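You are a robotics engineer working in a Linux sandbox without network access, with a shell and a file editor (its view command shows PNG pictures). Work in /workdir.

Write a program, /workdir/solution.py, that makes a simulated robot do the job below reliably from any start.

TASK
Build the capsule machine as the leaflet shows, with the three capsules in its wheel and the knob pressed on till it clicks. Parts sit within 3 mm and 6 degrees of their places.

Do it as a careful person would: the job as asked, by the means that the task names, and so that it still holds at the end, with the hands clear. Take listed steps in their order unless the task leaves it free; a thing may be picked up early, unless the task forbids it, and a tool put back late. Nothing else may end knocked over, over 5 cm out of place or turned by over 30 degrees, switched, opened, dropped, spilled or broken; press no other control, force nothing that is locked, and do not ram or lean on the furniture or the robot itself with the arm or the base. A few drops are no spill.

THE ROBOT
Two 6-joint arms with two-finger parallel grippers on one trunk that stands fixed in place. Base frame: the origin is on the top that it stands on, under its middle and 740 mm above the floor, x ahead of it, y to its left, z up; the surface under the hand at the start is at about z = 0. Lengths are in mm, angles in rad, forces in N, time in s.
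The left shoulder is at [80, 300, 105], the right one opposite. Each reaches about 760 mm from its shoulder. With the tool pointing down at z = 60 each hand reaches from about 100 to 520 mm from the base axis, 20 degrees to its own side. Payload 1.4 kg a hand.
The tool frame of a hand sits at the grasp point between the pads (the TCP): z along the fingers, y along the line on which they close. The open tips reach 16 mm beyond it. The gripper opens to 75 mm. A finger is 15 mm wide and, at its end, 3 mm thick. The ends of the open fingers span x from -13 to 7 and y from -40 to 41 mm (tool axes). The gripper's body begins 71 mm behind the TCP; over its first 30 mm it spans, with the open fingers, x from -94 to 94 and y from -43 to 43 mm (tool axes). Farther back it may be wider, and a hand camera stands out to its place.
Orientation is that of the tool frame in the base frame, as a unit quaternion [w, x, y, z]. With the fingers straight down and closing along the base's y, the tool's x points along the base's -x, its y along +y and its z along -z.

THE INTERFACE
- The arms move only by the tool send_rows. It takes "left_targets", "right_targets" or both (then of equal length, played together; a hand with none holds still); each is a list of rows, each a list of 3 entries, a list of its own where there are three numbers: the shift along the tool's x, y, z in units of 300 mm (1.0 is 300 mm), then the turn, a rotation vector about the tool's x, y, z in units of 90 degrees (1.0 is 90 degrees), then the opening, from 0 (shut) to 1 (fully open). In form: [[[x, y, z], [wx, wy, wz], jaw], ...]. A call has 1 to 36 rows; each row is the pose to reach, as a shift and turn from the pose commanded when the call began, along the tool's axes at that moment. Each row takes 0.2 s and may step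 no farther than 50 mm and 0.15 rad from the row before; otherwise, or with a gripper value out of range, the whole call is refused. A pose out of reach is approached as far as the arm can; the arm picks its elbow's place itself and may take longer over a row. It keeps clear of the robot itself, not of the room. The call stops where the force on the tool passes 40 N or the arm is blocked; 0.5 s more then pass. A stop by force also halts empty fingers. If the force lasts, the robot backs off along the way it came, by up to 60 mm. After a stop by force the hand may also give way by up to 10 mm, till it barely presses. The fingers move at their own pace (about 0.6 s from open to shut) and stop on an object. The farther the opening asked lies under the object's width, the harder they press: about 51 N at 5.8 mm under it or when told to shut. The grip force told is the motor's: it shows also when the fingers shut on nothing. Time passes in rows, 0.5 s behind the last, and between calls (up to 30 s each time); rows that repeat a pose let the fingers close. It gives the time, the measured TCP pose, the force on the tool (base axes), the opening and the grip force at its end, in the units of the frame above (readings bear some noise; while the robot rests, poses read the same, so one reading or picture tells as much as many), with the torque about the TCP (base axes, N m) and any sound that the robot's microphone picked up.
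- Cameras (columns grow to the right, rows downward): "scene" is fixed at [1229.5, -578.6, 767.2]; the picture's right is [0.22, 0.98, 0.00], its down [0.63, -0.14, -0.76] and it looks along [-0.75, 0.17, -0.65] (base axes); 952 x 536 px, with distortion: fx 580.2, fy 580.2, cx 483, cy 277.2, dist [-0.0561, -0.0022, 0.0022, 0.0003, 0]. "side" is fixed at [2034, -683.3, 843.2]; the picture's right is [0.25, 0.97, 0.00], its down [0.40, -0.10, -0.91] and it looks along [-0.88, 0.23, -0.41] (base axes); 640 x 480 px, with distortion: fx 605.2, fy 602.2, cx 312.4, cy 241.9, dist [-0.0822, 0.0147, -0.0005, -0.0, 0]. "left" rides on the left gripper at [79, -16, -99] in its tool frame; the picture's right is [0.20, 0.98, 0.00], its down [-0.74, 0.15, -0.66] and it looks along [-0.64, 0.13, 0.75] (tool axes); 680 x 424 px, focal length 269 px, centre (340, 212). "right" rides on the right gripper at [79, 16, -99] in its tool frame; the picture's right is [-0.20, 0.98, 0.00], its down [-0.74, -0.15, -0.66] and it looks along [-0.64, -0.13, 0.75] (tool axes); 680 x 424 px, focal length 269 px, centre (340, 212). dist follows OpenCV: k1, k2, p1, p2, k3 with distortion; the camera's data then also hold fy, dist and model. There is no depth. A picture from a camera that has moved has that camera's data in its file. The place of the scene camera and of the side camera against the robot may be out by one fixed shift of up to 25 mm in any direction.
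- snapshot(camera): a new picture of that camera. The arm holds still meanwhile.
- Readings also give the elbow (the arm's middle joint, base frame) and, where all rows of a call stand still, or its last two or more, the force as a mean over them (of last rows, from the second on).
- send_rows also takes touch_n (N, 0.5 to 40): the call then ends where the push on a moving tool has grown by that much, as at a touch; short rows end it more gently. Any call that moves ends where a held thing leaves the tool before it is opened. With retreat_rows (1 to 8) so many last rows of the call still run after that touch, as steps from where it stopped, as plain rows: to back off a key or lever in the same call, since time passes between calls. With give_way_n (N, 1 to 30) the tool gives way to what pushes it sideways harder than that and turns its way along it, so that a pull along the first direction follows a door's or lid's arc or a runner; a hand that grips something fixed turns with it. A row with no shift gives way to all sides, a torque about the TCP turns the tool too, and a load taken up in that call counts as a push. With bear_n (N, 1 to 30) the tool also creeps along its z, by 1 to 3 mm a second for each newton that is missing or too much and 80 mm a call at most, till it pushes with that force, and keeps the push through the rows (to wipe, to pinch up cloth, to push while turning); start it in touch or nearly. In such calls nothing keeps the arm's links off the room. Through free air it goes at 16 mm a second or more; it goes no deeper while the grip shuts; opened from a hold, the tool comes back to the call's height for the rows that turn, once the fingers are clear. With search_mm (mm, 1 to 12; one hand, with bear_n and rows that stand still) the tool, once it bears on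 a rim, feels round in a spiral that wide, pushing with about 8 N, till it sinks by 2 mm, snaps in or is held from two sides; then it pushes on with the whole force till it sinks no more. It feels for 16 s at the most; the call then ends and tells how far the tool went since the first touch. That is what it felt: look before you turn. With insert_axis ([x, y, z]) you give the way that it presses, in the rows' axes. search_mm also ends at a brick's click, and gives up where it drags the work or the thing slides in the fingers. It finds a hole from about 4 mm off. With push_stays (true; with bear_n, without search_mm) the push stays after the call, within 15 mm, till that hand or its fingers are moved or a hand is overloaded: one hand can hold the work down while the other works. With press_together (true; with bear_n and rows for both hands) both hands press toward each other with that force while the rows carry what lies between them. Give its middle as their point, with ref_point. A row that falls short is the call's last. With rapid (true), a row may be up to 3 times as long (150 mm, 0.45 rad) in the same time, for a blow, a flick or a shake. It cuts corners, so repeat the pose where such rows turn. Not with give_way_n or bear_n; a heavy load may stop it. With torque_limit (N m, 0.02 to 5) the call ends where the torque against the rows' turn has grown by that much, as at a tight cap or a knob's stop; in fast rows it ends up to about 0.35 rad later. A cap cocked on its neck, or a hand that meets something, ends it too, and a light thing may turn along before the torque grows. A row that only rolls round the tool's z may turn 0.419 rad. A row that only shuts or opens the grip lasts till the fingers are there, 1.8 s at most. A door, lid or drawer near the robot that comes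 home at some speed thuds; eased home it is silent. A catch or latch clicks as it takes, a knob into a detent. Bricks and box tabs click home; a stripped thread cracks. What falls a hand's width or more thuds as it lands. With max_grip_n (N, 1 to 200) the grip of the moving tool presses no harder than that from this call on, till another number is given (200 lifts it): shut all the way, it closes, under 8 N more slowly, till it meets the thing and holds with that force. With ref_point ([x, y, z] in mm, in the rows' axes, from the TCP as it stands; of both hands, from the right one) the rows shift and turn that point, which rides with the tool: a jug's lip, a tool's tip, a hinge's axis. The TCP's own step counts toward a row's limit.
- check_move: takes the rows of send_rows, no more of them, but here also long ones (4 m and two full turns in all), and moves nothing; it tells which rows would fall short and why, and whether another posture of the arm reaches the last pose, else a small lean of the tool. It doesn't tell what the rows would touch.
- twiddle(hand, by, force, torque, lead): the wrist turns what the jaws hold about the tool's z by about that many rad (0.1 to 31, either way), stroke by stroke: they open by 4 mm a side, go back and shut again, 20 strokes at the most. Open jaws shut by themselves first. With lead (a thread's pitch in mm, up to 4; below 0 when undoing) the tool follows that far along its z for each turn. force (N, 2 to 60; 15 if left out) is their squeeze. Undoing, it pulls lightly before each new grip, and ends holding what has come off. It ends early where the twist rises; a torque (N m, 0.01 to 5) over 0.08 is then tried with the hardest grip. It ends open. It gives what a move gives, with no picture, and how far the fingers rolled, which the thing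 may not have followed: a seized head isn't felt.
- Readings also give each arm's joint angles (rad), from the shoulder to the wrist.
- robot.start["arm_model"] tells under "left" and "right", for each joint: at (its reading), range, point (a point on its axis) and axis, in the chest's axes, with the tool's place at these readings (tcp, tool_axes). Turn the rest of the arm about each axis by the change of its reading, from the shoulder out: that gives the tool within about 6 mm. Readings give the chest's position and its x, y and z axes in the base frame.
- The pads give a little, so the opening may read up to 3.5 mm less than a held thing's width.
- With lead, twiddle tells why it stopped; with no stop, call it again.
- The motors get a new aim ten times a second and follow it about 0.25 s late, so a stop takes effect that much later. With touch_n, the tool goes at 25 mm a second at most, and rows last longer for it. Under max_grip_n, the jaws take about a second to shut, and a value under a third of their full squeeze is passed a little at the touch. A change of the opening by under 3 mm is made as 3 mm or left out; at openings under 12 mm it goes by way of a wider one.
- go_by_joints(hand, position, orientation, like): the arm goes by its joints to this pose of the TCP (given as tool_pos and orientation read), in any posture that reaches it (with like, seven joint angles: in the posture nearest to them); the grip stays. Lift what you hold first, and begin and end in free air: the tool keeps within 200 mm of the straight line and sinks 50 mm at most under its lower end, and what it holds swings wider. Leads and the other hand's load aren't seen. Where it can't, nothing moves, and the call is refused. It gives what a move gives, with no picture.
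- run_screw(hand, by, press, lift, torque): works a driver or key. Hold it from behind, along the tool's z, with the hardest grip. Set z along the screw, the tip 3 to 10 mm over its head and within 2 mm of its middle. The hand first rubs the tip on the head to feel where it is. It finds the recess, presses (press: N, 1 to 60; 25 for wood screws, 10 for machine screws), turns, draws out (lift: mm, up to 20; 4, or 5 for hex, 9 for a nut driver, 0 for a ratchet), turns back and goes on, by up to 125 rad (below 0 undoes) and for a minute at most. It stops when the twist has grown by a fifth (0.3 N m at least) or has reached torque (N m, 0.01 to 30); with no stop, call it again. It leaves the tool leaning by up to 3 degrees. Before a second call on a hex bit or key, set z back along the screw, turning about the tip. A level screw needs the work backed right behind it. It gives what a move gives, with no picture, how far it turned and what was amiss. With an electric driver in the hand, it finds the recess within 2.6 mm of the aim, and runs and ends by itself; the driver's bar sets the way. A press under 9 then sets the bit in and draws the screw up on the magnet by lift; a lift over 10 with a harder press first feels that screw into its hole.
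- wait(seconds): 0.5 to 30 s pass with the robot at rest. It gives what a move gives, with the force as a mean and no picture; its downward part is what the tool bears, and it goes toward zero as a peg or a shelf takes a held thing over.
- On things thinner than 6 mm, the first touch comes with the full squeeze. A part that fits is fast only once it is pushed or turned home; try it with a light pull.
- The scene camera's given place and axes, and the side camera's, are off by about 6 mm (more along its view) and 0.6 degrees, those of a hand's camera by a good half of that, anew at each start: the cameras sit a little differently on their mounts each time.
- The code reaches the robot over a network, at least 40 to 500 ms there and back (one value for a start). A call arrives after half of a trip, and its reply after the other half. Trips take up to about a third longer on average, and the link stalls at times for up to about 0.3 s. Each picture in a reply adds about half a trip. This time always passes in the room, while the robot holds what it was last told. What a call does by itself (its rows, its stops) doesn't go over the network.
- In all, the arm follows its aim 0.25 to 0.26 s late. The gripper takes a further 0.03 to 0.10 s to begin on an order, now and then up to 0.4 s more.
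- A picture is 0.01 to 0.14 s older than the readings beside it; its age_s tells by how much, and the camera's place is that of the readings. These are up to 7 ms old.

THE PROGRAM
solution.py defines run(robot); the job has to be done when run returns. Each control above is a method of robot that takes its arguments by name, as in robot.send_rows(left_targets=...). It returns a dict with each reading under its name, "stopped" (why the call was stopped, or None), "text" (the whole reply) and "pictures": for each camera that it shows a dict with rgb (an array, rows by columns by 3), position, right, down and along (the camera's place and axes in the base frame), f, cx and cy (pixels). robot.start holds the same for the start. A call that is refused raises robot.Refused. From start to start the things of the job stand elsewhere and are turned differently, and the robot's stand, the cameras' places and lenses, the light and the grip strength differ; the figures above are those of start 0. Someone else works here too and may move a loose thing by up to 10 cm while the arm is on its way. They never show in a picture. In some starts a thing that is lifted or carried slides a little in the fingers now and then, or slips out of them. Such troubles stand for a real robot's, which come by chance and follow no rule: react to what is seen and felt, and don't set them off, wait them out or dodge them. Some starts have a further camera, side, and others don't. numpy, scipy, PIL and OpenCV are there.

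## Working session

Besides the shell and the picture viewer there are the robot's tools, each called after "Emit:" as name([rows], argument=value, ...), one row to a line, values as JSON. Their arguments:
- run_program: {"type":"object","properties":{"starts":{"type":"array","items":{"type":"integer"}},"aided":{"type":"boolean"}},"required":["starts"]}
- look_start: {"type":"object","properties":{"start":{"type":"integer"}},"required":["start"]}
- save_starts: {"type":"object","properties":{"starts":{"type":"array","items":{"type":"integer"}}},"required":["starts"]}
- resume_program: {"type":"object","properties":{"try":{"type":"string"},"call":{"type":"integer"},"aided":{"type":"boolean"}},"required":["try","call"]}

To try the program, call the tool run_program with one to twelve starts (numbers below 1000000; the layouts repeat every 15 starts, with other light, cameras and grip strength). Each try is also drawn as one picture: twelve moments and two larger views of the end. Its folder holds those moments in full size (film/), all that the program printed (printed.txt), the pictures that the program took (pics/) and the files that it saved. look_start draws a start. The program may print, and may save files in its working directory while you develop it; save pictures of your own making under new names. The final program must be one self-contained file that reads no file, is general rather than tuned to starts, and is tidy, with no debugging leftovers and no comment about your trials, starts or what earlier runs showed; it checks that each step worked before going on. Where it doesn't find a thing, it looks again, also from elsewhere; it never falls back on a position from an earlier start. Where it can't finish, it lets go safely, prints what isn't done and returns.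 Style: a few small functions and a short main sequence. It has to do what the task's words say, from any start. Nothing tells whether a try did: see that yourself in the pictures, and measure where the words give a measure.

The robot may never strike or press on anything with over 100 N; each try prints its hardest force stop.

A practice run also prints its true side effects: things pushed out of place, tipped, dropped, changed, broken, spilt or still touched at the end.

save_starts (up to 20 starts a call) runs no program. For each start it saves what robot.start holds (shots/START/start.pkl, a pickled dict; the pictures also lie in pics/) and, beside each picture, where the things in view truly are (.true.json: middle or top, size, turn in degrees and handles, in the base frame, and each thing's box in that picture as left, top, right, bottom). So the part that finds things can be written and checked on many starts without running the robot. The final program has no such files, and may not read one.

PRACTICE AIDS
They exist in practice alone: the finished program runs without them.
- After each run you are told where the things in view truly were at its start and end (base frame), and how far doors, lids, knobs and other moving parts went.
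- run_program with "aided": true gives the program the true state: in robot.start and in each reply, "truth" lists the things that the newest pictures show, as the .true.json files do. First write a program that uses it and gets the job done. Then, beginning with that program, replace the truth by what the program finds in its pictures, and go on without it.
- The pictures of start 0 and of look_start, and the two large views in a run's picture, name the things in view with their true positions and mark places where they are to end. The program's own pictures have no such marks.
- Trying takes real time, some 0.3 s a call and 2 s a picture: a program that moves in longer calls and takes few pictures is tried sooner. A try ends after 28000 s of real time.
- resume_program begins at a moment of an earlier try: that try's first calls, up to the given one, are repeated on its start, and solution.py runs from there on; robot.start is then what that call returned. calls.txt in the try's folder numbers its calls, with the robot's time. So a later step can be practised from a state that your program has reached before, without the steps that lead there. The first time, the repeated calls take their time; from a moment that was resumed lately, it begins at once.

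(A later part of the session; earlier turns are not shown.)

```bash
cd /workdir; cat dev/build.sh; cat dev/src/j_steps.py
```

```text
cd /workdir; cat dev/src/*.py > solution.py; [ "$1" = final ] || cat dev/harness.py >> solution.py; python -c "import ast;ast.parse(open('/workdir/solution.py').read())"; wc -l solution.py


# ---------------------------------------------------------------- finding

LOOKOUTS = [('right', 330, 130), ('right', 0, 150), ('right', -300, 30), ('left', -300, 200), ('left', -330, 40),
            ('left', -90, 220)]


def find_seated(scene, body, views):
    """Look for a lost thing in the seats into which it may have fallen."""
    def support(seat):
        body.put(seat.frame, seat.place, np.zeros(6))
        body.loosen(scene.play(body) * 0.6)
        matches = [scene.match(view, body) for view in views]
        return sum(match.score - 0.5 for match in matches if match.count >= 20)

    seats = [seat for seat in empty_seats(scene) if seat.kind == body.kind]
    seat = max(seats + (free_spots(scene, body) if body.kind == 'pane' else []), key=support, default=None)
    if seat and support(seat) > 0.25:
        body.found = any([scene.fit(view, body) for view in views])
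        if body.found and seat.frame is scene.housing and body.kind != 'knob' and seated(body, seat):
            body.seat = seat
    return body.found


def search(scene, views):
    """Look for everything that is missing; tell whether the work can go on."""
    fixed = [view for view in views if view.camera == 'scene']
    for kind in COUNTS:
        for body in scene.all(kind):
            if not (body.found or body.fallen and find_seated(scene, body, views)
                    or not scene.can_wait(body) and scene.find(body, views)
                    or kind not in ('post', 'pane') and len(views) > 1 and scene.find(body, fixed)):
                break
    return all(body.known or scene.can_wait(body) and len(views) > 3 for body in scene.bodies)


def blind_spot(views):
    """The place among the parts that the hands' cameras have seen least of."""
    spots = carry(TABLE, mesh(np.arange(-460, 500, 40), np.arange(-140, 320, 40), [60]))
    seen = sum((v.shows(carry(inv(v.frame.world), spots)) for v in views if v.camera != 'scene'), RANDOM.random(len(spots)))
    return spots[((cdist(spots, spots) < 110) @ 0.2 ** seen).argmax()]


def lookouts(scene):
    """Hands and points to look at: where things were lost, the whole table, then what was seen least."""
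    def hand(target, turn):
        return 'left' if turn % 2 and norm(target - scene.arms['left'].foot.local[:3, 3]) < 550 else 'right'

    lost = [body.lost_at for body in scene.bodies if not body.found and body.lost_at is not None]
    yield from [(hand(target, k), target) for target in lost for k in range(3)]
    yield from [(side, carry(TABLE, np.array([x, y, 30]))[0]) for side, x, y in LOOKOUTS]
    for k in range(10):
        target = blind_spot(scene.views)
        yield hand(target, k), target


def look_round(rig, at_least):
    """Look at the table from one place after another till every thing is found."""
    scene, views = rig.scene, []
    for k, (hand, target) in enumerate(lookouts(scene)):
        if k % len(LOOKOUTS) == 0:
            for arm in scene.arms.values() if k else []:
                rig.park(arm)
            views.append(rig.look('scene'))
        if k >= at_least and search(scene, views[-7:]):
            return
        arm, heading = scene.arms[hand], None if k < at_least else RANDOM.uniform(0, 7)
        rig.park(scene.other(arm))
        views.append(rig.look(rig.aim(arm, target, 260 + max(scene.unseen_height(), 120), 70, heading)))
    if not search(scene, views[-7:]):
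        raise Trouble('not found: ' + ', '.join(b.kind for b in scene.bodies if not b.found))


def survey(rig):
    scene = rig.scene
    view = scene.new_view('scene', rig.robot.start['pictures']['scene'])
    for body in 3 * [scene.all(kind)[0] for kind in ('housing', 'deck', 'wheel', 'lid', 'leaflet')]:
        if not body.found:
            scene.find(body, [view])
    for arm in scene.arms.values():
        rig.follow(arm, np.linspace(arm.q, np.r_[arm.q[0], -0.45, 1, 1.3, arm.q[4:]], 30))
    look_round(rig, len(LOOKOUTS))


# ---------------------------------------------------------------- taking and placing

def grasp(rig, arm, body, grip):
    """Shut the fingers on a thing; the pads centre it and square it."""
    pinch, wider = PINCHES[body.kind], bulge(body.kind, grip)
    rig.jaws(arm, 0, max_grip_n=pinch.force)
    if not -5 < arm.opening - pinch.width < 2.5 + wider:
        reading = arm.opening
        rig.jaws(arm, pinch.opening)
        raise Trouble(f'no grip on the {body.kind}: the fingers read {reading:.0f} mm')
    body.attach(arm.tool)
    body.loosen(body.free * spread(1, 1.5))
    arm.held, body.seat, body.tried = body, None, []
    across, pad = grip[:3, 1], carry(grip, pinch.pad * Z)[0]
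    rows = np.array([np.r_[across, np.cross(pad, across)] / 0.5, np.r_[0, 0, 0, np.cross(Z, across)] / DEG,
                     np.r_[0, 0, 0, Z] / DEG * (pinch.yaws is not ALL_ROUND and wider < 1)])
    rig.scene.belief.observe(arm.tool, body, inv(grip), rows.T @ rows, np.zeros(6))


def pick(rig, arm, body, grip):
    """Come down on a thing under the hand's own camera, take it and lift it."""
    planned, height = body.world, stand_off(body.shape, body.world, grip)
    body.tried.append(planned @ grip)
    rig.park(rig.scene.other(arm))
    rig.jaws(arm, PINCHES[body.kind].opening)
    rig.approach(arm, planned @ grip, height)
    for k, level in enumerate((height - 14, min(height / 3, 14), 0)):
        check = rig.scene.fit if k or body.parent else rig.scene.review
        if check(rig.look(arm.hand, [body]), body) is False:
            (body.parent if body.parent is rig.scene.rack and not body.fallen else body).lose()
            raise Trouble(f'the {body.kind} is not where it was')
        turns = symmetries(body.kind)
        body.turn(turns[norm(twist(inv(planned) @ body.world @ turns)[:, 3:], axis=1).argmin()])
        if norm(twist(inv(planned) @ body.world) * body.free / spread(14, 12)) > 1:
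            raise Trouble(f'the {body.kind} has moved')
        rig.settle(arm, up(level) @ body.world @ grip, 2 if level else 1.2)
    rig.sees(arm.hand, body)
    rig.settle(arm, body.world @ grip, 1.5)
    grasp(rig, arm, body, grip)
    rig.rise(arm, 45)
    body.jiggle(0.7, 1)
    rig.sees(arm.hand, body)


class Placing:
    """A held thing on its way down to a seat, watched by two cameras."""

    def __init__(self, rig, arm, seat, goal):
        self.rig, self.arm, self.body, self.seat, self.goal = rig, arm, arm.held, seat, goal
        self.drop, self.grip = goal[2, 3] - seat.place[2, 3], inv(arm.held.local)
        self.mouth, self.aside = max(seat.entry - self.drop, 0), np.zeros(2)
        merits = entries(rig.scene, arm, arm.held, seat, (seat.frame.world @ goal @ self.grip)[None], self.drop)
        self.lean = seat.leans[merits.argmax()] * DEG * seat.place[:3, 0]
        self.cameras, self.watched, self.clicks = [arm.hand], [self.body], rig.clicks
        if seat.frame not in (rig.scene.housing, rig.scene.table):
            self.watched.insert(0, seat.frame)

    def station(self, height):
        """The thing's pose this far above its goal: wide of a wall beside the seat, and leaning till it is inside."""
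        above = (height - self.mouth) / 30
        shift = np.r_[self.aside, height] + self.seat.detour * np.clip(above - 0.3, 0, 1) * Y
        return pose(self.goal[:3, 3] + shift, self.lean * np.clip(above + 1, 0, 1)) @ pose(-self.goal[:3, 3]) @ self.goal

    def tool(self, height):
        return self.seat.frame.world @ self.station(height) @ inv(self.body.local)

    def offset(self):
        """How the thing is shifted and turned from its way down, and its height, in the axes of what it goes on."""
        now = self.body.seen_from(self.seat.frame)
        height = now[2, 3] - self.goal[2, 3]
        due = self.station(height)
        return (twist(inv(due) @ now).reshape(2, 3) @ due[:3, :3].T).ravel() + np.r_[height * Z, 0, 0, 0]

    def height(self):
        return self.offset()[2]

    def miss(self):
        """How far the thing's foot is from lying straight above its goal."""
        return norm(self.offset() * [1, 1, 0, 20, 20, self.body.shape.bounds.half[0] * self.body.free[5]])

    def watch(self):
        self.body.jiggle(0.3, 0.4)
        for camera in self.cameras:
            self.rig.sees(camera, *self.watched)
        if norm(twist(self.grip @ self.body.local)[3:5] * self.body.free[3]) > 14 * DEG:
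            raise Trouble(f'the {self.body.kind} has swung in the fingers')

    def check_site(self):
        """Make sure that what the thing is to go on has not been moved meanwhile."""
        site = self.seat.frame
        if site is not self.rig.scene.table and not (far := self.rig.sees('scene', site)):
            if not (near := self.rig.sees(self.cameras[-1], site)) and False in (far, near):
                raise Trouble(f'the {site.kind} has moved')

    def hover(self):
        rig, scene = self.rig, self.rig.scene
        rig.approach(self.arm, up(-90) @ self.tool(90), self.mouth + 16)
        if self.seat.frame in (scene.housing, scene.rack):
            self.check_site()
            target = carry(self.seat.frame.world @ self.goal, 0.7 * self.mouth * Z)[0]
            steep = self.body.kind in ('ramp', 'capsule')
            self.cameras.append(rig.aim(scene.other(self.arm), target, 210, 50 if steep else 25))
        elif self.body.kind == 'wheel':
            self.cameras.append('scene')
        self.check_site()
        self.body.jiggle(1, 1.5)

    def align(self):
        """Bring the thing just above the mouth of its seat."""
        for _ in range(4):
            self.watch()
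            if self.miss() < 1.5 and self.height() < self.mouth + 11:
                break
            if self.height() > self.mouth + 24:
                self.rig.settle(self.arm, self.tool(self.height()), 1.2)
            self.rig.settle(self.arm, self.tool(self.mouth + 8), 1.2)
        for height in (5, 3, 1.5, 1.5, 1.5):
            if self.height() > self.mouth + 2.5 or self.miss() > 0.8:
                self.rig.glide(self.arm, self.tool(self.mouth + height))

    def lower(self, height, push=0):
        path = self.arm.solve(between(self.arm.tool.world, self.tool(height)))
        self.rig.follow(self.arm, path, 5, False, push)

    def sink(self, gentle):
        """Go down in steps till the thing is home or held up; near the mouth, by more than `gentle` newtons."""
        height, push, force = self.height(), 0, self.arm.force[2]
        while height > (4 if self.drop else 0.3) and push < (3 if height < 2.5 else 9):
            step = 5 if height > self.mouth - 5 else 12
            self.lower(max(height - step, -2), push)
            gain, height = height - self.height(), self.height()
            push = max(push + 2.5 * (gain < 1.5) - 2.5 * (gain > 0.7 * step), 0)
            if height > self.mouth - 15 and self.arm.force[2] - force > gentle:
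                break

    def press(self):
        """Push harder and harder, once more after the click; tell whether it came."""
        for push in range(8, 50, 3):
            clicked = self.rig.clicks > self.clicks
            self.lower(max(self.height() - 1, -3), push)
            if clicked or norm(self.arm.force) > 35:
                break
        return self.rig.clicks > self.clicks

    def insert(self):
        """Lower the thing into its seat; where it is held up, lift it and try a little to the side."""
        home, felt, guided = self.seat.home, 0, False
        for k in range(7):
            if not guided:
                self.align()
            self.sink(6 + 0.5 * k if self.body.kind == 'pane' else 30)
            inside = self.height() < max(home + 1, min(self.mouth / 2, 13))
            felt += inside
            self.watch()
            if self.body.kind == 'knob' and self.seat.frame is self.rig.scene.housing:
                if self.height() < self.mouth - 6 and self.press():
                    return
            elif self.height() < home or felt == 2:
                return
            grooved = self.body.kind == 'pane' and self.height() < self.mouth - 12
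            guided = grooved and not guided and abs(self.offset()[3:5]).max() < 4 * DEG
            if grooved:
                self.lower(self.height() + 3)
            elif not inside:
                self.aside = np.clip(0.3 * self.aside - 0.7 * self.offset()[:2] + RANDOM.normal(0, 0.3 * k, 2), -2.5, 2.5)
            if not guided:
                self.rig.rise(self.arm, self.mouth + 9 - self.height())
        raise Trouble(f'the {self.body.kind} does not go in')

    def release(self):
        rig, arm, body, seat = self.rig, self.arm, self.body, self.seat
        rig.glide(arm, arm.tool.world, free=False)
        rig.jaws(arm, max(arm.opening, PINCHES[body.kind].width) + 11)
        arm.held, body.fallen = None, bool(self.goal[2, 2] < 0.5)
        if seat.frame is rig.scene.table:
            body.rest(body.world, 2, 2)
        else:
            body.put(seat.frame, up(-self.drop) @ self.goal, body.free * spread(0.5, 0.5))
        rig.rise(arm, stand_off(body.shape, body.world, arm.tool.seen_from(body)))

    def confirm(self, body, seat):
        """See that a thing lies where it was put, if need be from new sides."""
        rig, votes, body.seat = self.rig, 0, None
        others = (rig.aim(self.arm, body.world[:3, 3], 150 + body.shape.height, 60, heading) for heading in (0, 2, 4))
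        for camera in itertools.chain(self.cameras, others):
            body.loosen(rig.scene.play(body) * (0.3 + self.drop / 40))
            shows = rig.sees(camera, body)
            votes += bool(shows) - (shows is False and body.kind == 'pane')
            if shows and votes > 0:
                if seat.frame is not rig.scene.housing:
                    return
                if body.kind == 'knob' or seated(body, seat):
                    body.seat = seat
                    return
        if votes <= 0:
            body.lose()
        raise Trouble(f'the {body.kind} does not sit in its place')


def seated(body, seat):
    off = twist(inv(seat.place @ symmetries(body.kind)) @ body.local)
    lateral, vertical = dict(capsule=(19, 7), ramp=(2.6, 2.5)).get(body.kind, (5, 2.5))
    return ((norm(off[:, :2], axis=1) < lateral) & (off[:, 2] < vertical) & (off[:, 2] > -2 * vertical)
            & (norm((off * body.free)[:, 3:], axis=1) < 5 * DEG)).any()


def move(rig, plan):
    """Take a thing to a seat; capsules that the wheel has passed over are checked again."""
    if not plan.arm.held:
        pick(rig, plan.arm, plan.body, plan.grip)
    placing = Placing(rig, plan.arm, plan.seat, plan.goal)
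    placing.hover()
    placing.insert()
    placing.release()
    placing.confirm(plan.body, plan.seat)
    for capsule in rig.scene.all('capsule'):
        if capsule.seat and plan.body.kind == 'wheel':
            placing.confirm(capsule, capsule.seat)


def rake(rig, arm, body, path):
    """Lower a pocket of the held wheel over a thing and draw it along the table."""
    wheel, cover = arm.held, inv(body.world) @ path[0]
    placing = Placing(rig, arm, Seat('wheel', body, cover, body.shape.height - cover[2, 3]), cover)
    placing.hover()
    placing.insert()
    body.rest(path[-1] @ inv(cover), 6, 10)
    rig.follow(arm, arm.solve(path @ inv(wheel.local)), 8, free=False)
    rig.rise(arm, 80)


def slide(rig, arm, pane, grip, goal):
    """Press the fingertips lightly on a flat pane and slide it over the rack; the soft arm has to aim beyond the goal."""
    rig.approach(arm, up(14) @ pane.world @ grip, 10)
    for height in (12, 6):
        rig.sees(arm.hand, rig.scene.rack, pane)
        rig.settle(arm, up(height) @ pane.world @ grip, 1.5)
    for T in (pane.world, pose(30 * unit(((goal - pane.world) @ grip)[:3, 3])) @ goal):
        rig.follow(arm, arm.solve(between(arm.tool.world, T @ grip)), 5, free=False, push=3)
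    rig.rise(arm, 40)


def scoop(rig, arm, pane, grip):
    """Run a finger under the overhanging corner of a pane, shut the other on it and lift it."""
    rig.approach(arm, scoop_poses(pane.world @ grip)[0], 20)
    for k in (0, 0, 1, 2):
        if rig.sees(arm.hand, rig.scene.rack, pane) is False and k == 1:
            raise Trouble('the pane is not where it was')
        rig.settle(arm, scoop_poses(pane.world @ grip)[k], 1.5)
    rig.jaws(arm, 0, max_grip_n=PINCHES['pane'].force)
    rig.rise(arm, 80)
    upright = max(FLIPS @ grip, key=lambda T: T[2, 3])
    pane.put(arm.tool, inv(upright), spread(5, 6))
    grasp(rig, arm, pane, upright)
    pane.found = True
    rig.rise(arm, 15)
    rig.sees(arm.hand, pane)


def rescue(rig, pane):
    """Make one move toward taking up a pane that has fallen flat on the rack."""
    scene, arms = rig.scene, rig.scene.arms.values()
    plan = max((plan_scoop(scene, arm, pane) for arm in arms), key=lambda p: p.merit)
    if plan.goal is not None:
        plan = max((plan_slide(scene, arm, pane, plan.goal) for arm in arms), key=lambda p: p.merit)
    on_rack = (np.abs(carry(pane.seen_from(scene.rack), 41.5 * Z) - 24 * Z) < [80, 97, 12]).all()
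    pane.fetches += 1
    pane.lose()
    if not (on_rack and np.isfinite(plan.merit) and pane.fetches < 9):
        raise Trouble('the fallen pane cannot be taken up')
    rig.park(scene.other(plan.arm))
    rig.jaws(plan.arm, 26)
    if plan.goal is None:
        scoop(rig, plan.arm, pane, plan.grip)
    else:
        slide(rig, plan.arm, pane, plan.grip, plan.goal)
```

```bash
cd /workdir; cat dev/src/g_plan.py
```

```text
# ---------------------------------------------------------------- keeping clear

FAR = 40
PARK = dict(right=np.array([-0.8, -0.3, 1.0, 1.2, 0, 0]), left=np.array([0.2, -0.3, 1.3, 1.2, 0, 0]))


def gaps(points, radii, things, far=FAR):
    """The gap between each ball and the nearest of the things, up to `far`."""
    gap, radii = np.full(len(points), far, np.float32), np.broadcast_to(radii, len(points))
    for shape, T in things:
        corners = carry(T, shape.bounds.corners)
        near = np.arange(len(points))
        for k in (2, 0, 1):
            off = np.abs(points[near, k] - corners[:, k].mean()) - radii[near]
            near = near[off < np.ptp(corners[:, k]) / 2 + far]
        local = carry(inv(T).astype(np.float32), points[near])
        gap[near] = np.minimum(gap[near], np.min([b.distance(local) for b in shape.blocks], 0) - radii[near])
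    return gap


def elbow_room(count):
    """For an arm's balls: the further room that the robot keeps between its elbow and the other arm."""
    return 45 * (np.abs(np.arange(count) - 8.5) < 2)


def clearance(scene, arm, q, opening=None, skip=(), load=None, floor=0, far=FAR):
    """The least gap between the arm at these readings, with its load, and all else; a skipped arm counts as parked."""
    links = arm.links(q.reshape(-1, 6))
    centres, radii = arm.outline(links, opening, load)
    radii = radii + np.select([np.arange(len(radii)) < n for n in (LINKS, LINKS + len(PALM_BALLS))], [8, 3])
    upper = carry(inv(links[:, 1]), centres[:, LINKS:]) - 132 * Z
    upper[..., 2] = np.maximum(np.abs(upper[..., 2]) - 132, 0)
    least = np.minimum((norm(upper, axis=2) - radii[LINKS:]).min(1) - 40,
                       (centres[:, LINKS:, 2] - radii[LINKS:]).min(1) - floor)
    centres, radii = centres[:, 4:], radii[4:]
    points, sizes = centres.reshape(-1, 3).astype(np.float32), np.tile(radii, len(links)).astype(np.float32)
    feet = [(SHAPES['foot'], a.foot.local) for a in scene.arms.values()]
    gap = gaps(points, sizes, scene.obstacles(arm.held, *skip) + feet, far)
    gap = np.minimum(gap, (points - TABLE[:3, 3]) @ TABLE[:3, 1] - WALL - sizes)
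    other, sizes = scene.other(arm), sizes + np.tile(elbow_room(len(radii) + 4)[4:], len(links))
    for posture in [PARK[other.hand]] if other in skip else [other.q, *other.claims]:
        others, reach = other.outline(other.links(posture))
        reach = reach + elbow_room(len(reach))
        near = np.nonzero(((points > others.min(0) - 170) & (points < others.max(0) + 170)).all(1))[0]
        gap[near] = np.minimum(gap[near], (cdist(points[near], others[::2]) - reach[::2]).min(1) - sizes[near] - 15)
    return np.minimum(np.minimum(least, gap.reshape(len(links), -1).min(1)).reshape(q.shape[:-1]), arm.trunk_gap(q) + 2)


def way_out(scene, arm):
    """A short straight way, as steep as can be, on which the hand gets clear without coming nearer to anything."""
    ways, lengths = unit(RANDOM.normal(0, 1, (150, 3)) + Z), np.arange(0, 90, 6)
    q = arm.solve(pose(ways[:, None] * lengths[:, None]) @ arm.tool.world)
    gap = clearance(scene, arm, q, skip=[scene.other(arm)], load=arm.held)
    free = np.cumprod((slack(q) > min(0.03, slack(arm.q) - 0.005)) & (gap > min(gap[0, 0] - 1, 3)), axis=1) > 0
    worth = np.minimum(gap, 20) + 60 * np.minimum(slack(q), 0.1) + 4 * ways[:, 2:] - 0.03 * lengths
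    k, end = np.unravel_index(np.where(free, worth, -np.inf).argmax(), worth.shape)
    return q[k, :end + 1]


def curve(start, bends, goal, count):
    """Points along cubic curves, one for each pair of control points."""
    t = np.linspace(0, 1, count)[:, None]
    return ((1 - t) ** 3 * start + 3 * t * (1 - t) ** 2 * bends[..., :1, :]
            + 3 * t ** 2 * (1 - t) * bends[..., 1:, :] + t ** 3 * goal)


def route(scene, arm, goal):
    """Joint angles along a way to the goal that stays clear of everything."""
    def gap(q):
        return clearance(scene, arm, q, load=arm.held, floor=scene.unseen_height(), far=32 + doubt)

    def shortfall(path):
        tips = chain(path)[..., 6, :3, 3]
        away = norm(tips - np.moveaxis(tips[:, [0, -1], None], 1, 0), axis=3)
        wanted = np.minimum((ends + away * np.where(ends < 0, 0.8, 0.4)).min(0), 30 + doubt)
        needed = np.minimum(ends - 2 + away * np.where(ends < 0, 0.4, 0.15), 10 + np.minimum(0.15 * away, doubt)).min(0)
        gaps_along = gap(path)
        beyond = np.maximum(np.minimum(0.05, slack(path[:, [0, -1]]).min()) - slack(path), 0) * 300
        return np.maximum(wanted - gaps_along, 0) + beyond, np.maximum(needed - gaps_along, 0) + beyond

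    def cost(bends):
        path = curve(arm.q, bends, goal, 26)
        tight, hit = shortfall(path)
        length = norm(np.diff(path, axis=1) * [1.5, 1.5, 1.2, 0.7, 0.6, 0.4], axis=2).sum(1)
        heights = chain(path)[..., 6, 2, 3]
        lofty = np.maximum(heights - np.linspace(heights[:, 0], heights[:, -1], 26, axis=1), 0).mean(1)
        return (tight.max(1) + 2 * tight.mean(1) + 5 * hit.max(1) + 4 * (length - norm(goal - arm.q))
                + lofty / (8 if arm.held else 30))

    doubt = scene.doubt(arm)
    ends = gap(np.array([arm.q, goal]))[:, None, None]
    straight = np.linspace(arm.q, goal, 4)[None, 1:3]
    for wide in (0.3, 0.6, 1):
        raised = straight - RANDOM.exponential(wide, (16, 2, 6)) * [0, 0.7, 0.5, 0.3, 0, 0]
        bends = straight if cost(straight)[0] < 4 else np.vstack([straight, raised])
        path = curve(arm.q, evolve(cost, bends, wide, int(6 + 14 * wide), 20, enough=9), goal, 80)
        if shortfall(path[None])[1].max() < 1:
            return path
    raise Trouble(f'no clear way for the {arm.hand} arm')


def viewpoint(scene, arm, target, distance, rise, heading=None):
    """Joint angles at which the arm's camera sees the target from about this distance and elevation."""
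    yaw, tip, roll, far, nod = RANDOM.uniform(-1, 1, (5, 6000))
    eyes = (about(Z, yaw * np.pi, target) @ about(Y, np.pi / 2 + rise + 0.6 * tip) @ about(Z, roll * np.pi)
            @ up(-distance * 1.8 ** far) @ about(X, 0.15 * nod - 0.3))
    q = arm.solve(eyes @ inv(arm.eye.local))
    cost = np.abs(far) + 0.7 * np.abs(tip) + 0.1 * norm(q - arm.q, axis=1) + 0.3 * np.abs(q[:, 4])
    if heading is not None:
        cost += 1 - np.cos(yaw * np.pi - heading)
    best = np.argsort(cost + 100 * (slack(q) < 0.1))[:min(300, (slack(q) >= 0.1).sum())]
    if len(best):
        doubt = scene.doubt(arm)
        gap = clearance(scene, arm, q[best], load=arm.held, floor=scene.unseen_height(), far=FAR + doubt) - doubt
        centres, radii = scene.other(arm).outline()
        sight = np.linspace(eyes[best, :3, 3], target, 12)[:-3].reshape(-1, 3)
        hidden = (cdist(sight, centres) < radii + 15).any(1).reshape(-1, len(best)).any(0)
        k = (cost[best] + hidden + (FAR - gap) / 25 + 100 * (gap < 20)).argmin()
        if gap[k] >= 20:
            return q[best[k]]
    raise Trouble(f'no place to look from for the {arm.hand} arm')


# ---------------------------------------------------------------- grips

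ALL_ROUND = np.arange(24) * 15 * DEG
Pinch = namedtuple('Pinch', 'xs zs pad yaws width opening force weight', defaults=[200, 0.3])
PINCHES = dict(
    cup=Pinch([0], [21], 8, QUARTERS[1::2], 54, 73, 25),
    ramp=Pinch([0], [20], 6, QUARTERS[1::2], 44, 64),
    deck=Pinch([0], [19], 6, ALL_ROUND, 23.4, 50, weight=1.7),
    wheel=Pinch([0], [104, 90], 0, ALL_ROUND, 15.8, 45, weight=0.6),
    capsule=Pinch([0], [14.5], 9, ALL_ROUND, 32, 56, 20),
    post=Pinch([0], [57, 70, 45, 33, 21], 9, mesh(QUARTERS, np.radians([0, 30, 45, 60])).sum(1), 22, 44),
    pane=Pinch([0, -20, 20, -40, 40], [66, 54, 42, 30], 0, QUARTERS[::2], 3, 22),
    lid=Pinch([0], [14], 8.5, ALL_ROUND, 31.6, 54, weight=1.9),
    knob=Pinch([0], [13], 8, ALL_ROUND, 38.4, 62))
Seat = namedtuple('Seat', 'kind frame place entry home drops detour leans', defaults=[1.8, (0,), 0, (0,)])
Plan = namedtuple('Plan', 'merit arm body grip seat goal')


def symmetries(kind):
    return about(Z, np.arange(0, 360, PERIOD.get(kind, 360) or 15) * DEG)


def bulge(kind, grip):
    """How much wider a thing is in this grip than across its flats; a post may be held by its corners."""
    return (kind == 'post') * PINCHES[kind].width * (np.abs(grip[..., :2, 1]).sum(-1) - 1)


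@functools.cache
def grips(kind):
    """Poses of the tool that can hold a thing, in the thing's frame, and their merits."""
    pinch = PINCHES[kind]
    x, z, yaw, tilt = mesh(pinch.xs, pinch.zs, pinch.yaws, np.arange(-88, 89, 8) * DEG).T
    raised = 2 * np.abs(np.sin(2 * tilt)) * (kind == 'lid')
    tools = about(Z, yaw, np.c_[x, 0 * x, z + raised]) @ about(Y, np.pi - tilt) @ up(-pinch.pad)
    hand = hand_balls(pinch.opening, 1)
    points = carry(tools, hand[:, :3]).reshape(-1, 3)
    gap = gaps(points, np.tile(hand[:, 3] + 6 * (hand[:, 2] < -60), len(tools)), [(SHAPES[kind], np.eye(4))])
    free = gap.reshape(len(tools), -1).min(1) > 0
    return tools[free], -(3 * tilt ** 2 + 0.04 * np.abs(pinch.zs[0] - z) + 0.08 * np.abs(x) + bulge(kind, tools))[free]


def stand_off(shape, T, grip):
    """How far the open hand must rise from a grip to be clear above a thing that lies at T."""
    return carry(T, shape.bounds.corners)[:, 2].max() - (T @ grip)[..., 2, 3] + 28


def ease(scene, arm, body, tools, rise, opening, sway=np.eye(4)):
    """How freely the arm holds a thing at these poses of the tool and rises from them; -inf if it cannot."""
    flat = tools.reshape(-1, 4, 4)
    _, first, back = np.unique(flat.reshape(-1, 16).round(2) + 0.0, axis=0, return_index=True, return_inverse=True)
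    heights = np.outer(np.broadcast_to(rise, tools.shape[:-2]).ravel()[first], [0, 0.4, 1, 1]) + [0, 0, 0, 40]
    sways = np.array([np.eye(4), np.eye(4), sway, sway])
    q, higher = np.split(arm.solve(sways @ up(heights) @ flat[first, None]), [3], axis=1)
    room, gap = slack(q).min(1), np.zeros(len(q))
    able = (room > 0.02) & (slack(q[:, 0]) > 0.05)
    if able.any():
        gap[able] = clearance(scene, arm, q[able], opening, [body, scene.other(arm)], floor=-10).min(1)
    merit = 40 * np.minimum(room, 0.25) + 1.2 * np.minimum(gap, 14) - 2 * np.abs(q[:, 0, 4]) - 2 * (arm.side < 0)
    merit -= 12 * np.maximum(0.95 - q[..., 2].min(1), 0) + 1.5 * np.maximum(8 - gap, 0) + 150 * np.maximum(0.1 - room, 0)
    merit -= np.clip(2 - 30 * slack(higher[:, 0]), 0, 5)
    return np.where(gap > 2, merit, -np.inf)[back.ravel()].reshape(tools.shape[:-2])


def takes(scene, arm, body, T):
    """The merit of each grip for taking up a thing that lies at T; one that was tried there before counts less."""
    tools, merit = grips(body.kind)
    for tried in body.tried:
        merit = merit - 10 * np.exp(-norm(twist(inv(tried) @ T @ tools) / spread(40, 30), axis=1) ** 2)
    return merit + ease(scene, arm, body, T @ tools, stand_off(body.shape, T, tools) - 10, PINCHES[body.kind].opening)


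def entries(scene, arm, body, seat, tools, drops):
    """For each lean that a thing may have at a seat's mouth: the merit of lowering it to these poses of the tool."""
    mouth, rise = seat.frame.world @ seat.place @ up(seat.entry), np.maximum(seat.entry + 6 - drops, 24)
    return np.array([ease(scene, arm, body, tools, rise, PINCHES[body.kind].width + 8,
                          mouth @ about(X, lean * DEG) @ inv(mouth)) - 0.4 * abs(lean) for lean in seat.leans])


def puts(scene, arm, body, seat, tools):
    """For each grip: the merit of putting a thing on a seat, and the thing's pose there at which it is let go."""
    drops = np.array(seat.drops)[:, None]
    goals = seat.place @ up(drops) @ symmetries(body.kind)
    firm = (bulge(body.kind, tools) < 4) | (seat.frame is scene.table)
    merit = np.full((len(tools), *goals.shape[:2]), -np.inf)
    merit[firm] = entries(scene, arm, body, seat, seat.frame.world @ goals @ tools[firm, None, None], drops).max(0)
    merit = (merit - 0.25 * drops).reshape(len(tools), -1)
    return merit.max(1), goals.reshape(-1, 4, 4)[merit.argmax(1)]


def best_plan(arm, body, seat, tools, take, put):
    k = (take + put[0]).argmax()
    return Plan(take[k] + put[0][k], arm, body, tools[k], seat, put[1][k])


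def free_spots(scene, body):
    """Seats on which a thing can be put down for a while."""
    if body.kind == 'pane':
        taken = [pane.local[1, 3] for pane in scene.group(scene.rack)[1:]]
        return [Seat('pane', scene.rack, pose((0, y, 10)), 13, 6) for y in SLOTS if all(abs(y - t) > 20 for t in taken)]
    spots = carry(TABLE, mesh(np.arange(-430, 510, 25), np.arange(-120, 300 - body.shape.bounds.half[0], 25), [0]))
    spots = spots[norm(spots, axis=1) > 220]
    room = gaps(spots + 5 * Z, norm(body.shape.skin[:, :2], axis=1).max() + 8, scene.obstacles(body))
    handy = 520 if body.kind == 'wheel' else 400
    cost = np.abs(norm(spots - [60, -300, 0], axis=1) - handy) + 0.15 * norm(spots - body.world[:3, 3], axis=1)
    cost, seats = np.where(room > 0, cost - 4 * room, np.inf), []
    while len(seats) < 24 and np.isfinite(cost.min()):
        seats.append(spots[cost.argmin()])
        cost[norm(spots - seats[-1], axis=1) < 70] = np.inf
    yaws = [0] if len(PINCHES[body.kind].yaws) > 4 else np.arange(0, PERIOD.get(body.kind, 360), 30) * DEG
    stances = [*about(Z, yaws), *(about(Z, QUARTERS) @ LYING['post'] if body.fallen and body.kind == 'post' else [])]
    return [Seat(body.kind, scene.table, pose(spot) @ stance, 10, 12) for spot in seats for stance in stances]


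def share_out(plans, bodies, seats):
    """One plan for each seat, with a different thing for each, so that none of them is poor."""
    table = [[max((p for p in plans if p.body is body and p.seat is seat), key=lambda p: p.merit) for seat in seats]
             for body in bodies]
    cost = [[np.exp(-max(plan.merit, -10) / 15) for plan in row] for row in table]
    return [table[i][j] for i, j in zip(*linear_sum_assignment(cost))]


def holds(scene, arm, body):
    """The grips in which an arm can have a thing, and their merits."""
    if arm.held is body:
        return inv(body.local)[None], np.full(1, 30)
    return grips(body.kind)[0], takes(scene, arm, body, body.world)


def plan_move(scene, bodies, seats):
    """A move of one of the things: to the hardest of the seats, or to a spot for a new grip."""
    arms = scene.arms.values()
    held = [arm.held for arm in arms if arm.held]
    onward = [(arm, seat, puts(scene, arm, bodies[0], seat, grips(seat.kind)[0])) for arm in arms for seat in seats]
    starts = [(arm, body, *holds(scene, arm, body)) for arm in arms for body in bodies if body is not scene.other(arm).held]
    plans = [best_plan(arm, body, seat, grip, take, puts(scene, arm, body, seat, grip) if body in held else put)
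             for arm, body, grip, take in starts for same, seat, put in onward if same is arm]
    plans = [plan for plan in share_out(plans, bodies, seats) if plan.body in (held or bodies)]
    direct = min(plans, key=lambda p: (p.merit < 24, abs(p.merit - 24)))
    if direct.merit >= 24:
        return direct
    plans = [direct]
    arm, body, grip, take = max(starts, key=lambda start: start[3].max())
    for spot in free_spots(scene, body):
        if len(plans) > 6 and max(plan.merit for plan in plans) > 24:
            break
        first = best_plan(arm, body, spot, grip, take, puts(scene, arm, body, spot, grip))
        if first.merit > 0:
            again = {a: takes(scene, a, body, spot.frame.world @ spot.place) for a in arms}
            second = max((again[a] + put[0]).max() for a, _, put in onward)
            merit = min(first.merit, second - 10) + 0.1 * first.merit - 4
            plans.append(first._replace(merit=merit * (0.5 if spot.frame is scene.rack else 1)))
    return max(plans, key=lambda p: p.merit)


def plan_aside(scene, arm, body, *shunned):
    """A move that puts a thing on a free spot, well away from the shunned things."""
    tools, take = holds(scene, arm, body)
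    plans = [best_plan(arm, body, spot, tools, take, puts(scene, arm, body, spot, tools)) for spot in free_spots(scene, body)
             if all(norm(spot.place[:3, 3] - other.world[:3, 3]) > 130 for other in shunned)]
    best = max(plans, key=lambda plan: min(plan.merit, take.max() + 15), default=None)
    if best is None or not np.isfinite(best.merit):
        raise Trouble(f'no place to set the {body.kind} down')
    return best


def shut_in(scene, body, seat):
    """Whether the other parts of its step would bar the way to a seat."""
    scene.foreseen = [other for step in scene.steps for other in step if other.kind == seat.kind and other is not seat]
    barred = all(puts(scene, arm, body, seat, grips(seat.kind)[0])[0].max() < 10 for arm in scene.arms.values())
    scene.foreseen = []
    return barred


def plan_next(scene, bodies, seats):
    """The next move toward filling the seats; a loose thing that hems a part in is put aside first."""
    seats = [seat for seat in seats if seat.kind == 'post' and shut_in(scene, bodies[0], seat)] or seats
    plan = plan_move(scene, bodies, seats)
    body, loose = plan.body, [b for b in scene.known() if b.kind in PINCHES and b.parent is None and b not in bodies]
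    loose.sort(key=lambda other: norm(other.seen_from(body)[:3, 3]))
    for other in loose[:3] if plan.merit < 8 and not plan.arm.held else []:
        other.found = False
        relief = plan_move(scene, bodies, seats).merit - max(plan.merit, 0)
        other.found = True
        for arm in scene.arms.values() if relief > 8 else []:
            with contextlib.suppress(Trouble):
                return plan_aside(scene, arm, other, body)
    if not np.isfinite(plan.merit):
        body.found = body.parent is not None
        raise Trouble(f'no grip brings the {body.kind} to its place')
    return plan


def handiness(scene, body):
    """How easy a loose thing will be to take once the steps before its own are done."""
    scene.foreseen = list(itertools.takewhile(lambda seat: seat.kind != body.kind, itertools.chain(*scene.steps)))
    merit = max(takes(scene, arm, body, body.world).max() for arm in scene.arms.values())
    scene.foreseen = []
    return merit


def drags(scene, arm, body, things):
    """Clear ways along the table that bring a thing nearer to the arm, as motions, and their merits."""
    foot, spot = arm.foot.local[:3, 3] * [1, 1, 0], body.world[:3, 3] * [1, 1, 0]
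    far, t = norm(spot - foot), np.linspace(0, 1, 14)
    ends = np.arange(430, min(far - 30, 610), 25)
    end, aside, bulge = mesh(ends, np.arange(-7, 8) * 0.06, np.arange(-2, 3) * 0.07).T[..., None]
    shifts = ((far - end) * t)[..., None] * unit(foot - spot)
    ways = about(Z, aside * t + bulge * np.sin(np.pi * t), foot) @ pose(shifts - foot)
    skin = carry(ways, carry(body.world, body.shape.skin))
    room = gaps(skin.reshape(-1, 3), 0, things).reshape(skin.shape[:3]).min(2)
    room = np.minimum(room, inside_table(carry(ways, spot[None])[..., 0, :]) - 35)
    merit = 0.4 * room[:, -1] - (0.1 * np.maximum(end - 480, 0) + 6 * np.abs(aside) + 20 * np.abs(bulge))[:, 0]
    clear = room[:, 1:].min(1) > 6
    return ways[clear], (merit + np.minimum(room.min(1), 15))[clear]


def plan_rake(scene, arm, wheel, body):
    """A grip on the wheel, and the poses through which one of its pockets draws a thing nearer."""
    tools, take = holds(scene, arm, wheel)
    things, sole, plans = scene.obstacles(wheel, body), wheel.shape.skin[wheel.shape.skin[:, 2] == 0], []
    ways, worth = drags(scene, arm, body, things)
    covers = about(Z, ALL_ROUND, body.world[:3, 3] * [1, 1, 0]) @ pose((-POCKET, 0, 8 if body.kind == 'lid' else 11))
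    for cover in covers if len(ways) else []:
        turned = cover @ symmetries('wheel')
        merit = (take + 60 * tools[:, 2, 2])[:, None] + ease(scene, arm, wheel, turned @ tools[:, None], 30, 16)
        k, j = np.unravel_index(merit.argmax(), merit.shape)
        if np.isfinite(merit[k, j]):
            paths = ways @ turned[j]
            q = arm.solve(paths @ tools[k])
            room = gaps(carry(paths, sole).reshape(-1, 3), 0, things).reshape(len(paths), -1).min(1)
            score = np.where((room > 3) & (slack(q).min(1) > 0.05), worth + np.minimum(room, 12), -np.inf)
            for i in np.argsort(-score)[:min(20, np.isfinite(score).sum())]:
                gap = clearance(scene, arm, q[i], 16, [wheel, body, scene.other(arm)], floor=-10).min()
                if gap > 3:
                    plans.append(Plan(merit[k, j] + score[i] + min(gap, 14), arm, wheel, tools[k], None, paths[i]))
    return max(plans, key=lambda plan: plan.merit, default=None)


FLIPS = up(41.5) @ pose(turn=np.pi * np.eye(4)[:, 1:]) @ up(-41.5)
CORNER_GRIPS = np.array([pose((50, 0, 73)) @ about(Y, np.pi + tilt * DEG) @ about(Z, roll)
                         for tilt in (0, 20, 40, 55) for roll in QUARTERS[::2]])


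def scoop_poses(level):
    """The way to a level grip on a flat pane: pitched clear of the table, with one finger under the pane."""
    pitch = about(X, 28 * DEG * np.sign(level[..., 2, 1]))
    return np.array([up(3) @ level @ up(-back) @ pitch for back in (40, 20, 0)])


def plan_scoop(scene, arm, pane):
    """A grip on a corner of a pane that lies on the rack, and the pose to which the pane must first be slid."""
    edge = mesh(np.linspace(-57, 57, 5), np.linspace(-74, 74, 7), [24])
    edge = carry(scene.rack.world, edge[(np.abs(edge[:, :2]) > [56, 73]).any(1)])
    slides = about(Z, np.radians([0, 25, -25]), edge[:, None]).reshape(-1, 4, 4) @ pose(-carry(pane.world, 41.5 * Z))
    places = np.concatenate([up([0]), slides]) @ pane.world
    skins = carry(places, pane.shape.skin)
    way = norm(skins - skins[0], axis=2).max(1)
    clear = gaps(skins.reshape(-1, 3), 0, scene.obstacles(pane, scene.rack)).reshape(len(places), -1).min(1) > 5
    effort = np.where(way > 0, np.where(clear, 7 + 0.03 * way, np.inf), 0)
    onward = np.max([puts(scene, arm, pane, slot, CORNER_GRIPS)[0] for slot in free_spots(scene, pane)], 0)
    tools = FLIPS[:, None] @ CORNER_GRIPS
    merit = ease(scene, arm, pane, scoop_poses(places[:, None, None] @ tools), 50, 26).min(0)
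    merit += 0.5 * onward - effort[:, None, None]
    best = np.unravel_index(merit.argmax(), merit.shape)
    return Plan(merit[best], arm, pane, tools[best[1:]], None, places[best[0]] if best[0] else None)


def plan_slide(scene, arm, pane, goal):
    """How the fingertips can stand on the middle of a flat pane to slide it to a goal."""
    middle = carry(pane.world, 41.5 * Z)[0]
    tools = inv(pane.world) @ about(Z, ALL_ROUND, middle + 15 * Z) @ about(Y, np.pi)
    merit = ease(scene, arm, pane, up(14) @ np.array([pane.world, goal])[:, None] @ tools, 20, 26).min(0)
    return Plan(merit.max(), arm, pane, tools[merit.argmax()], None, goal)
```

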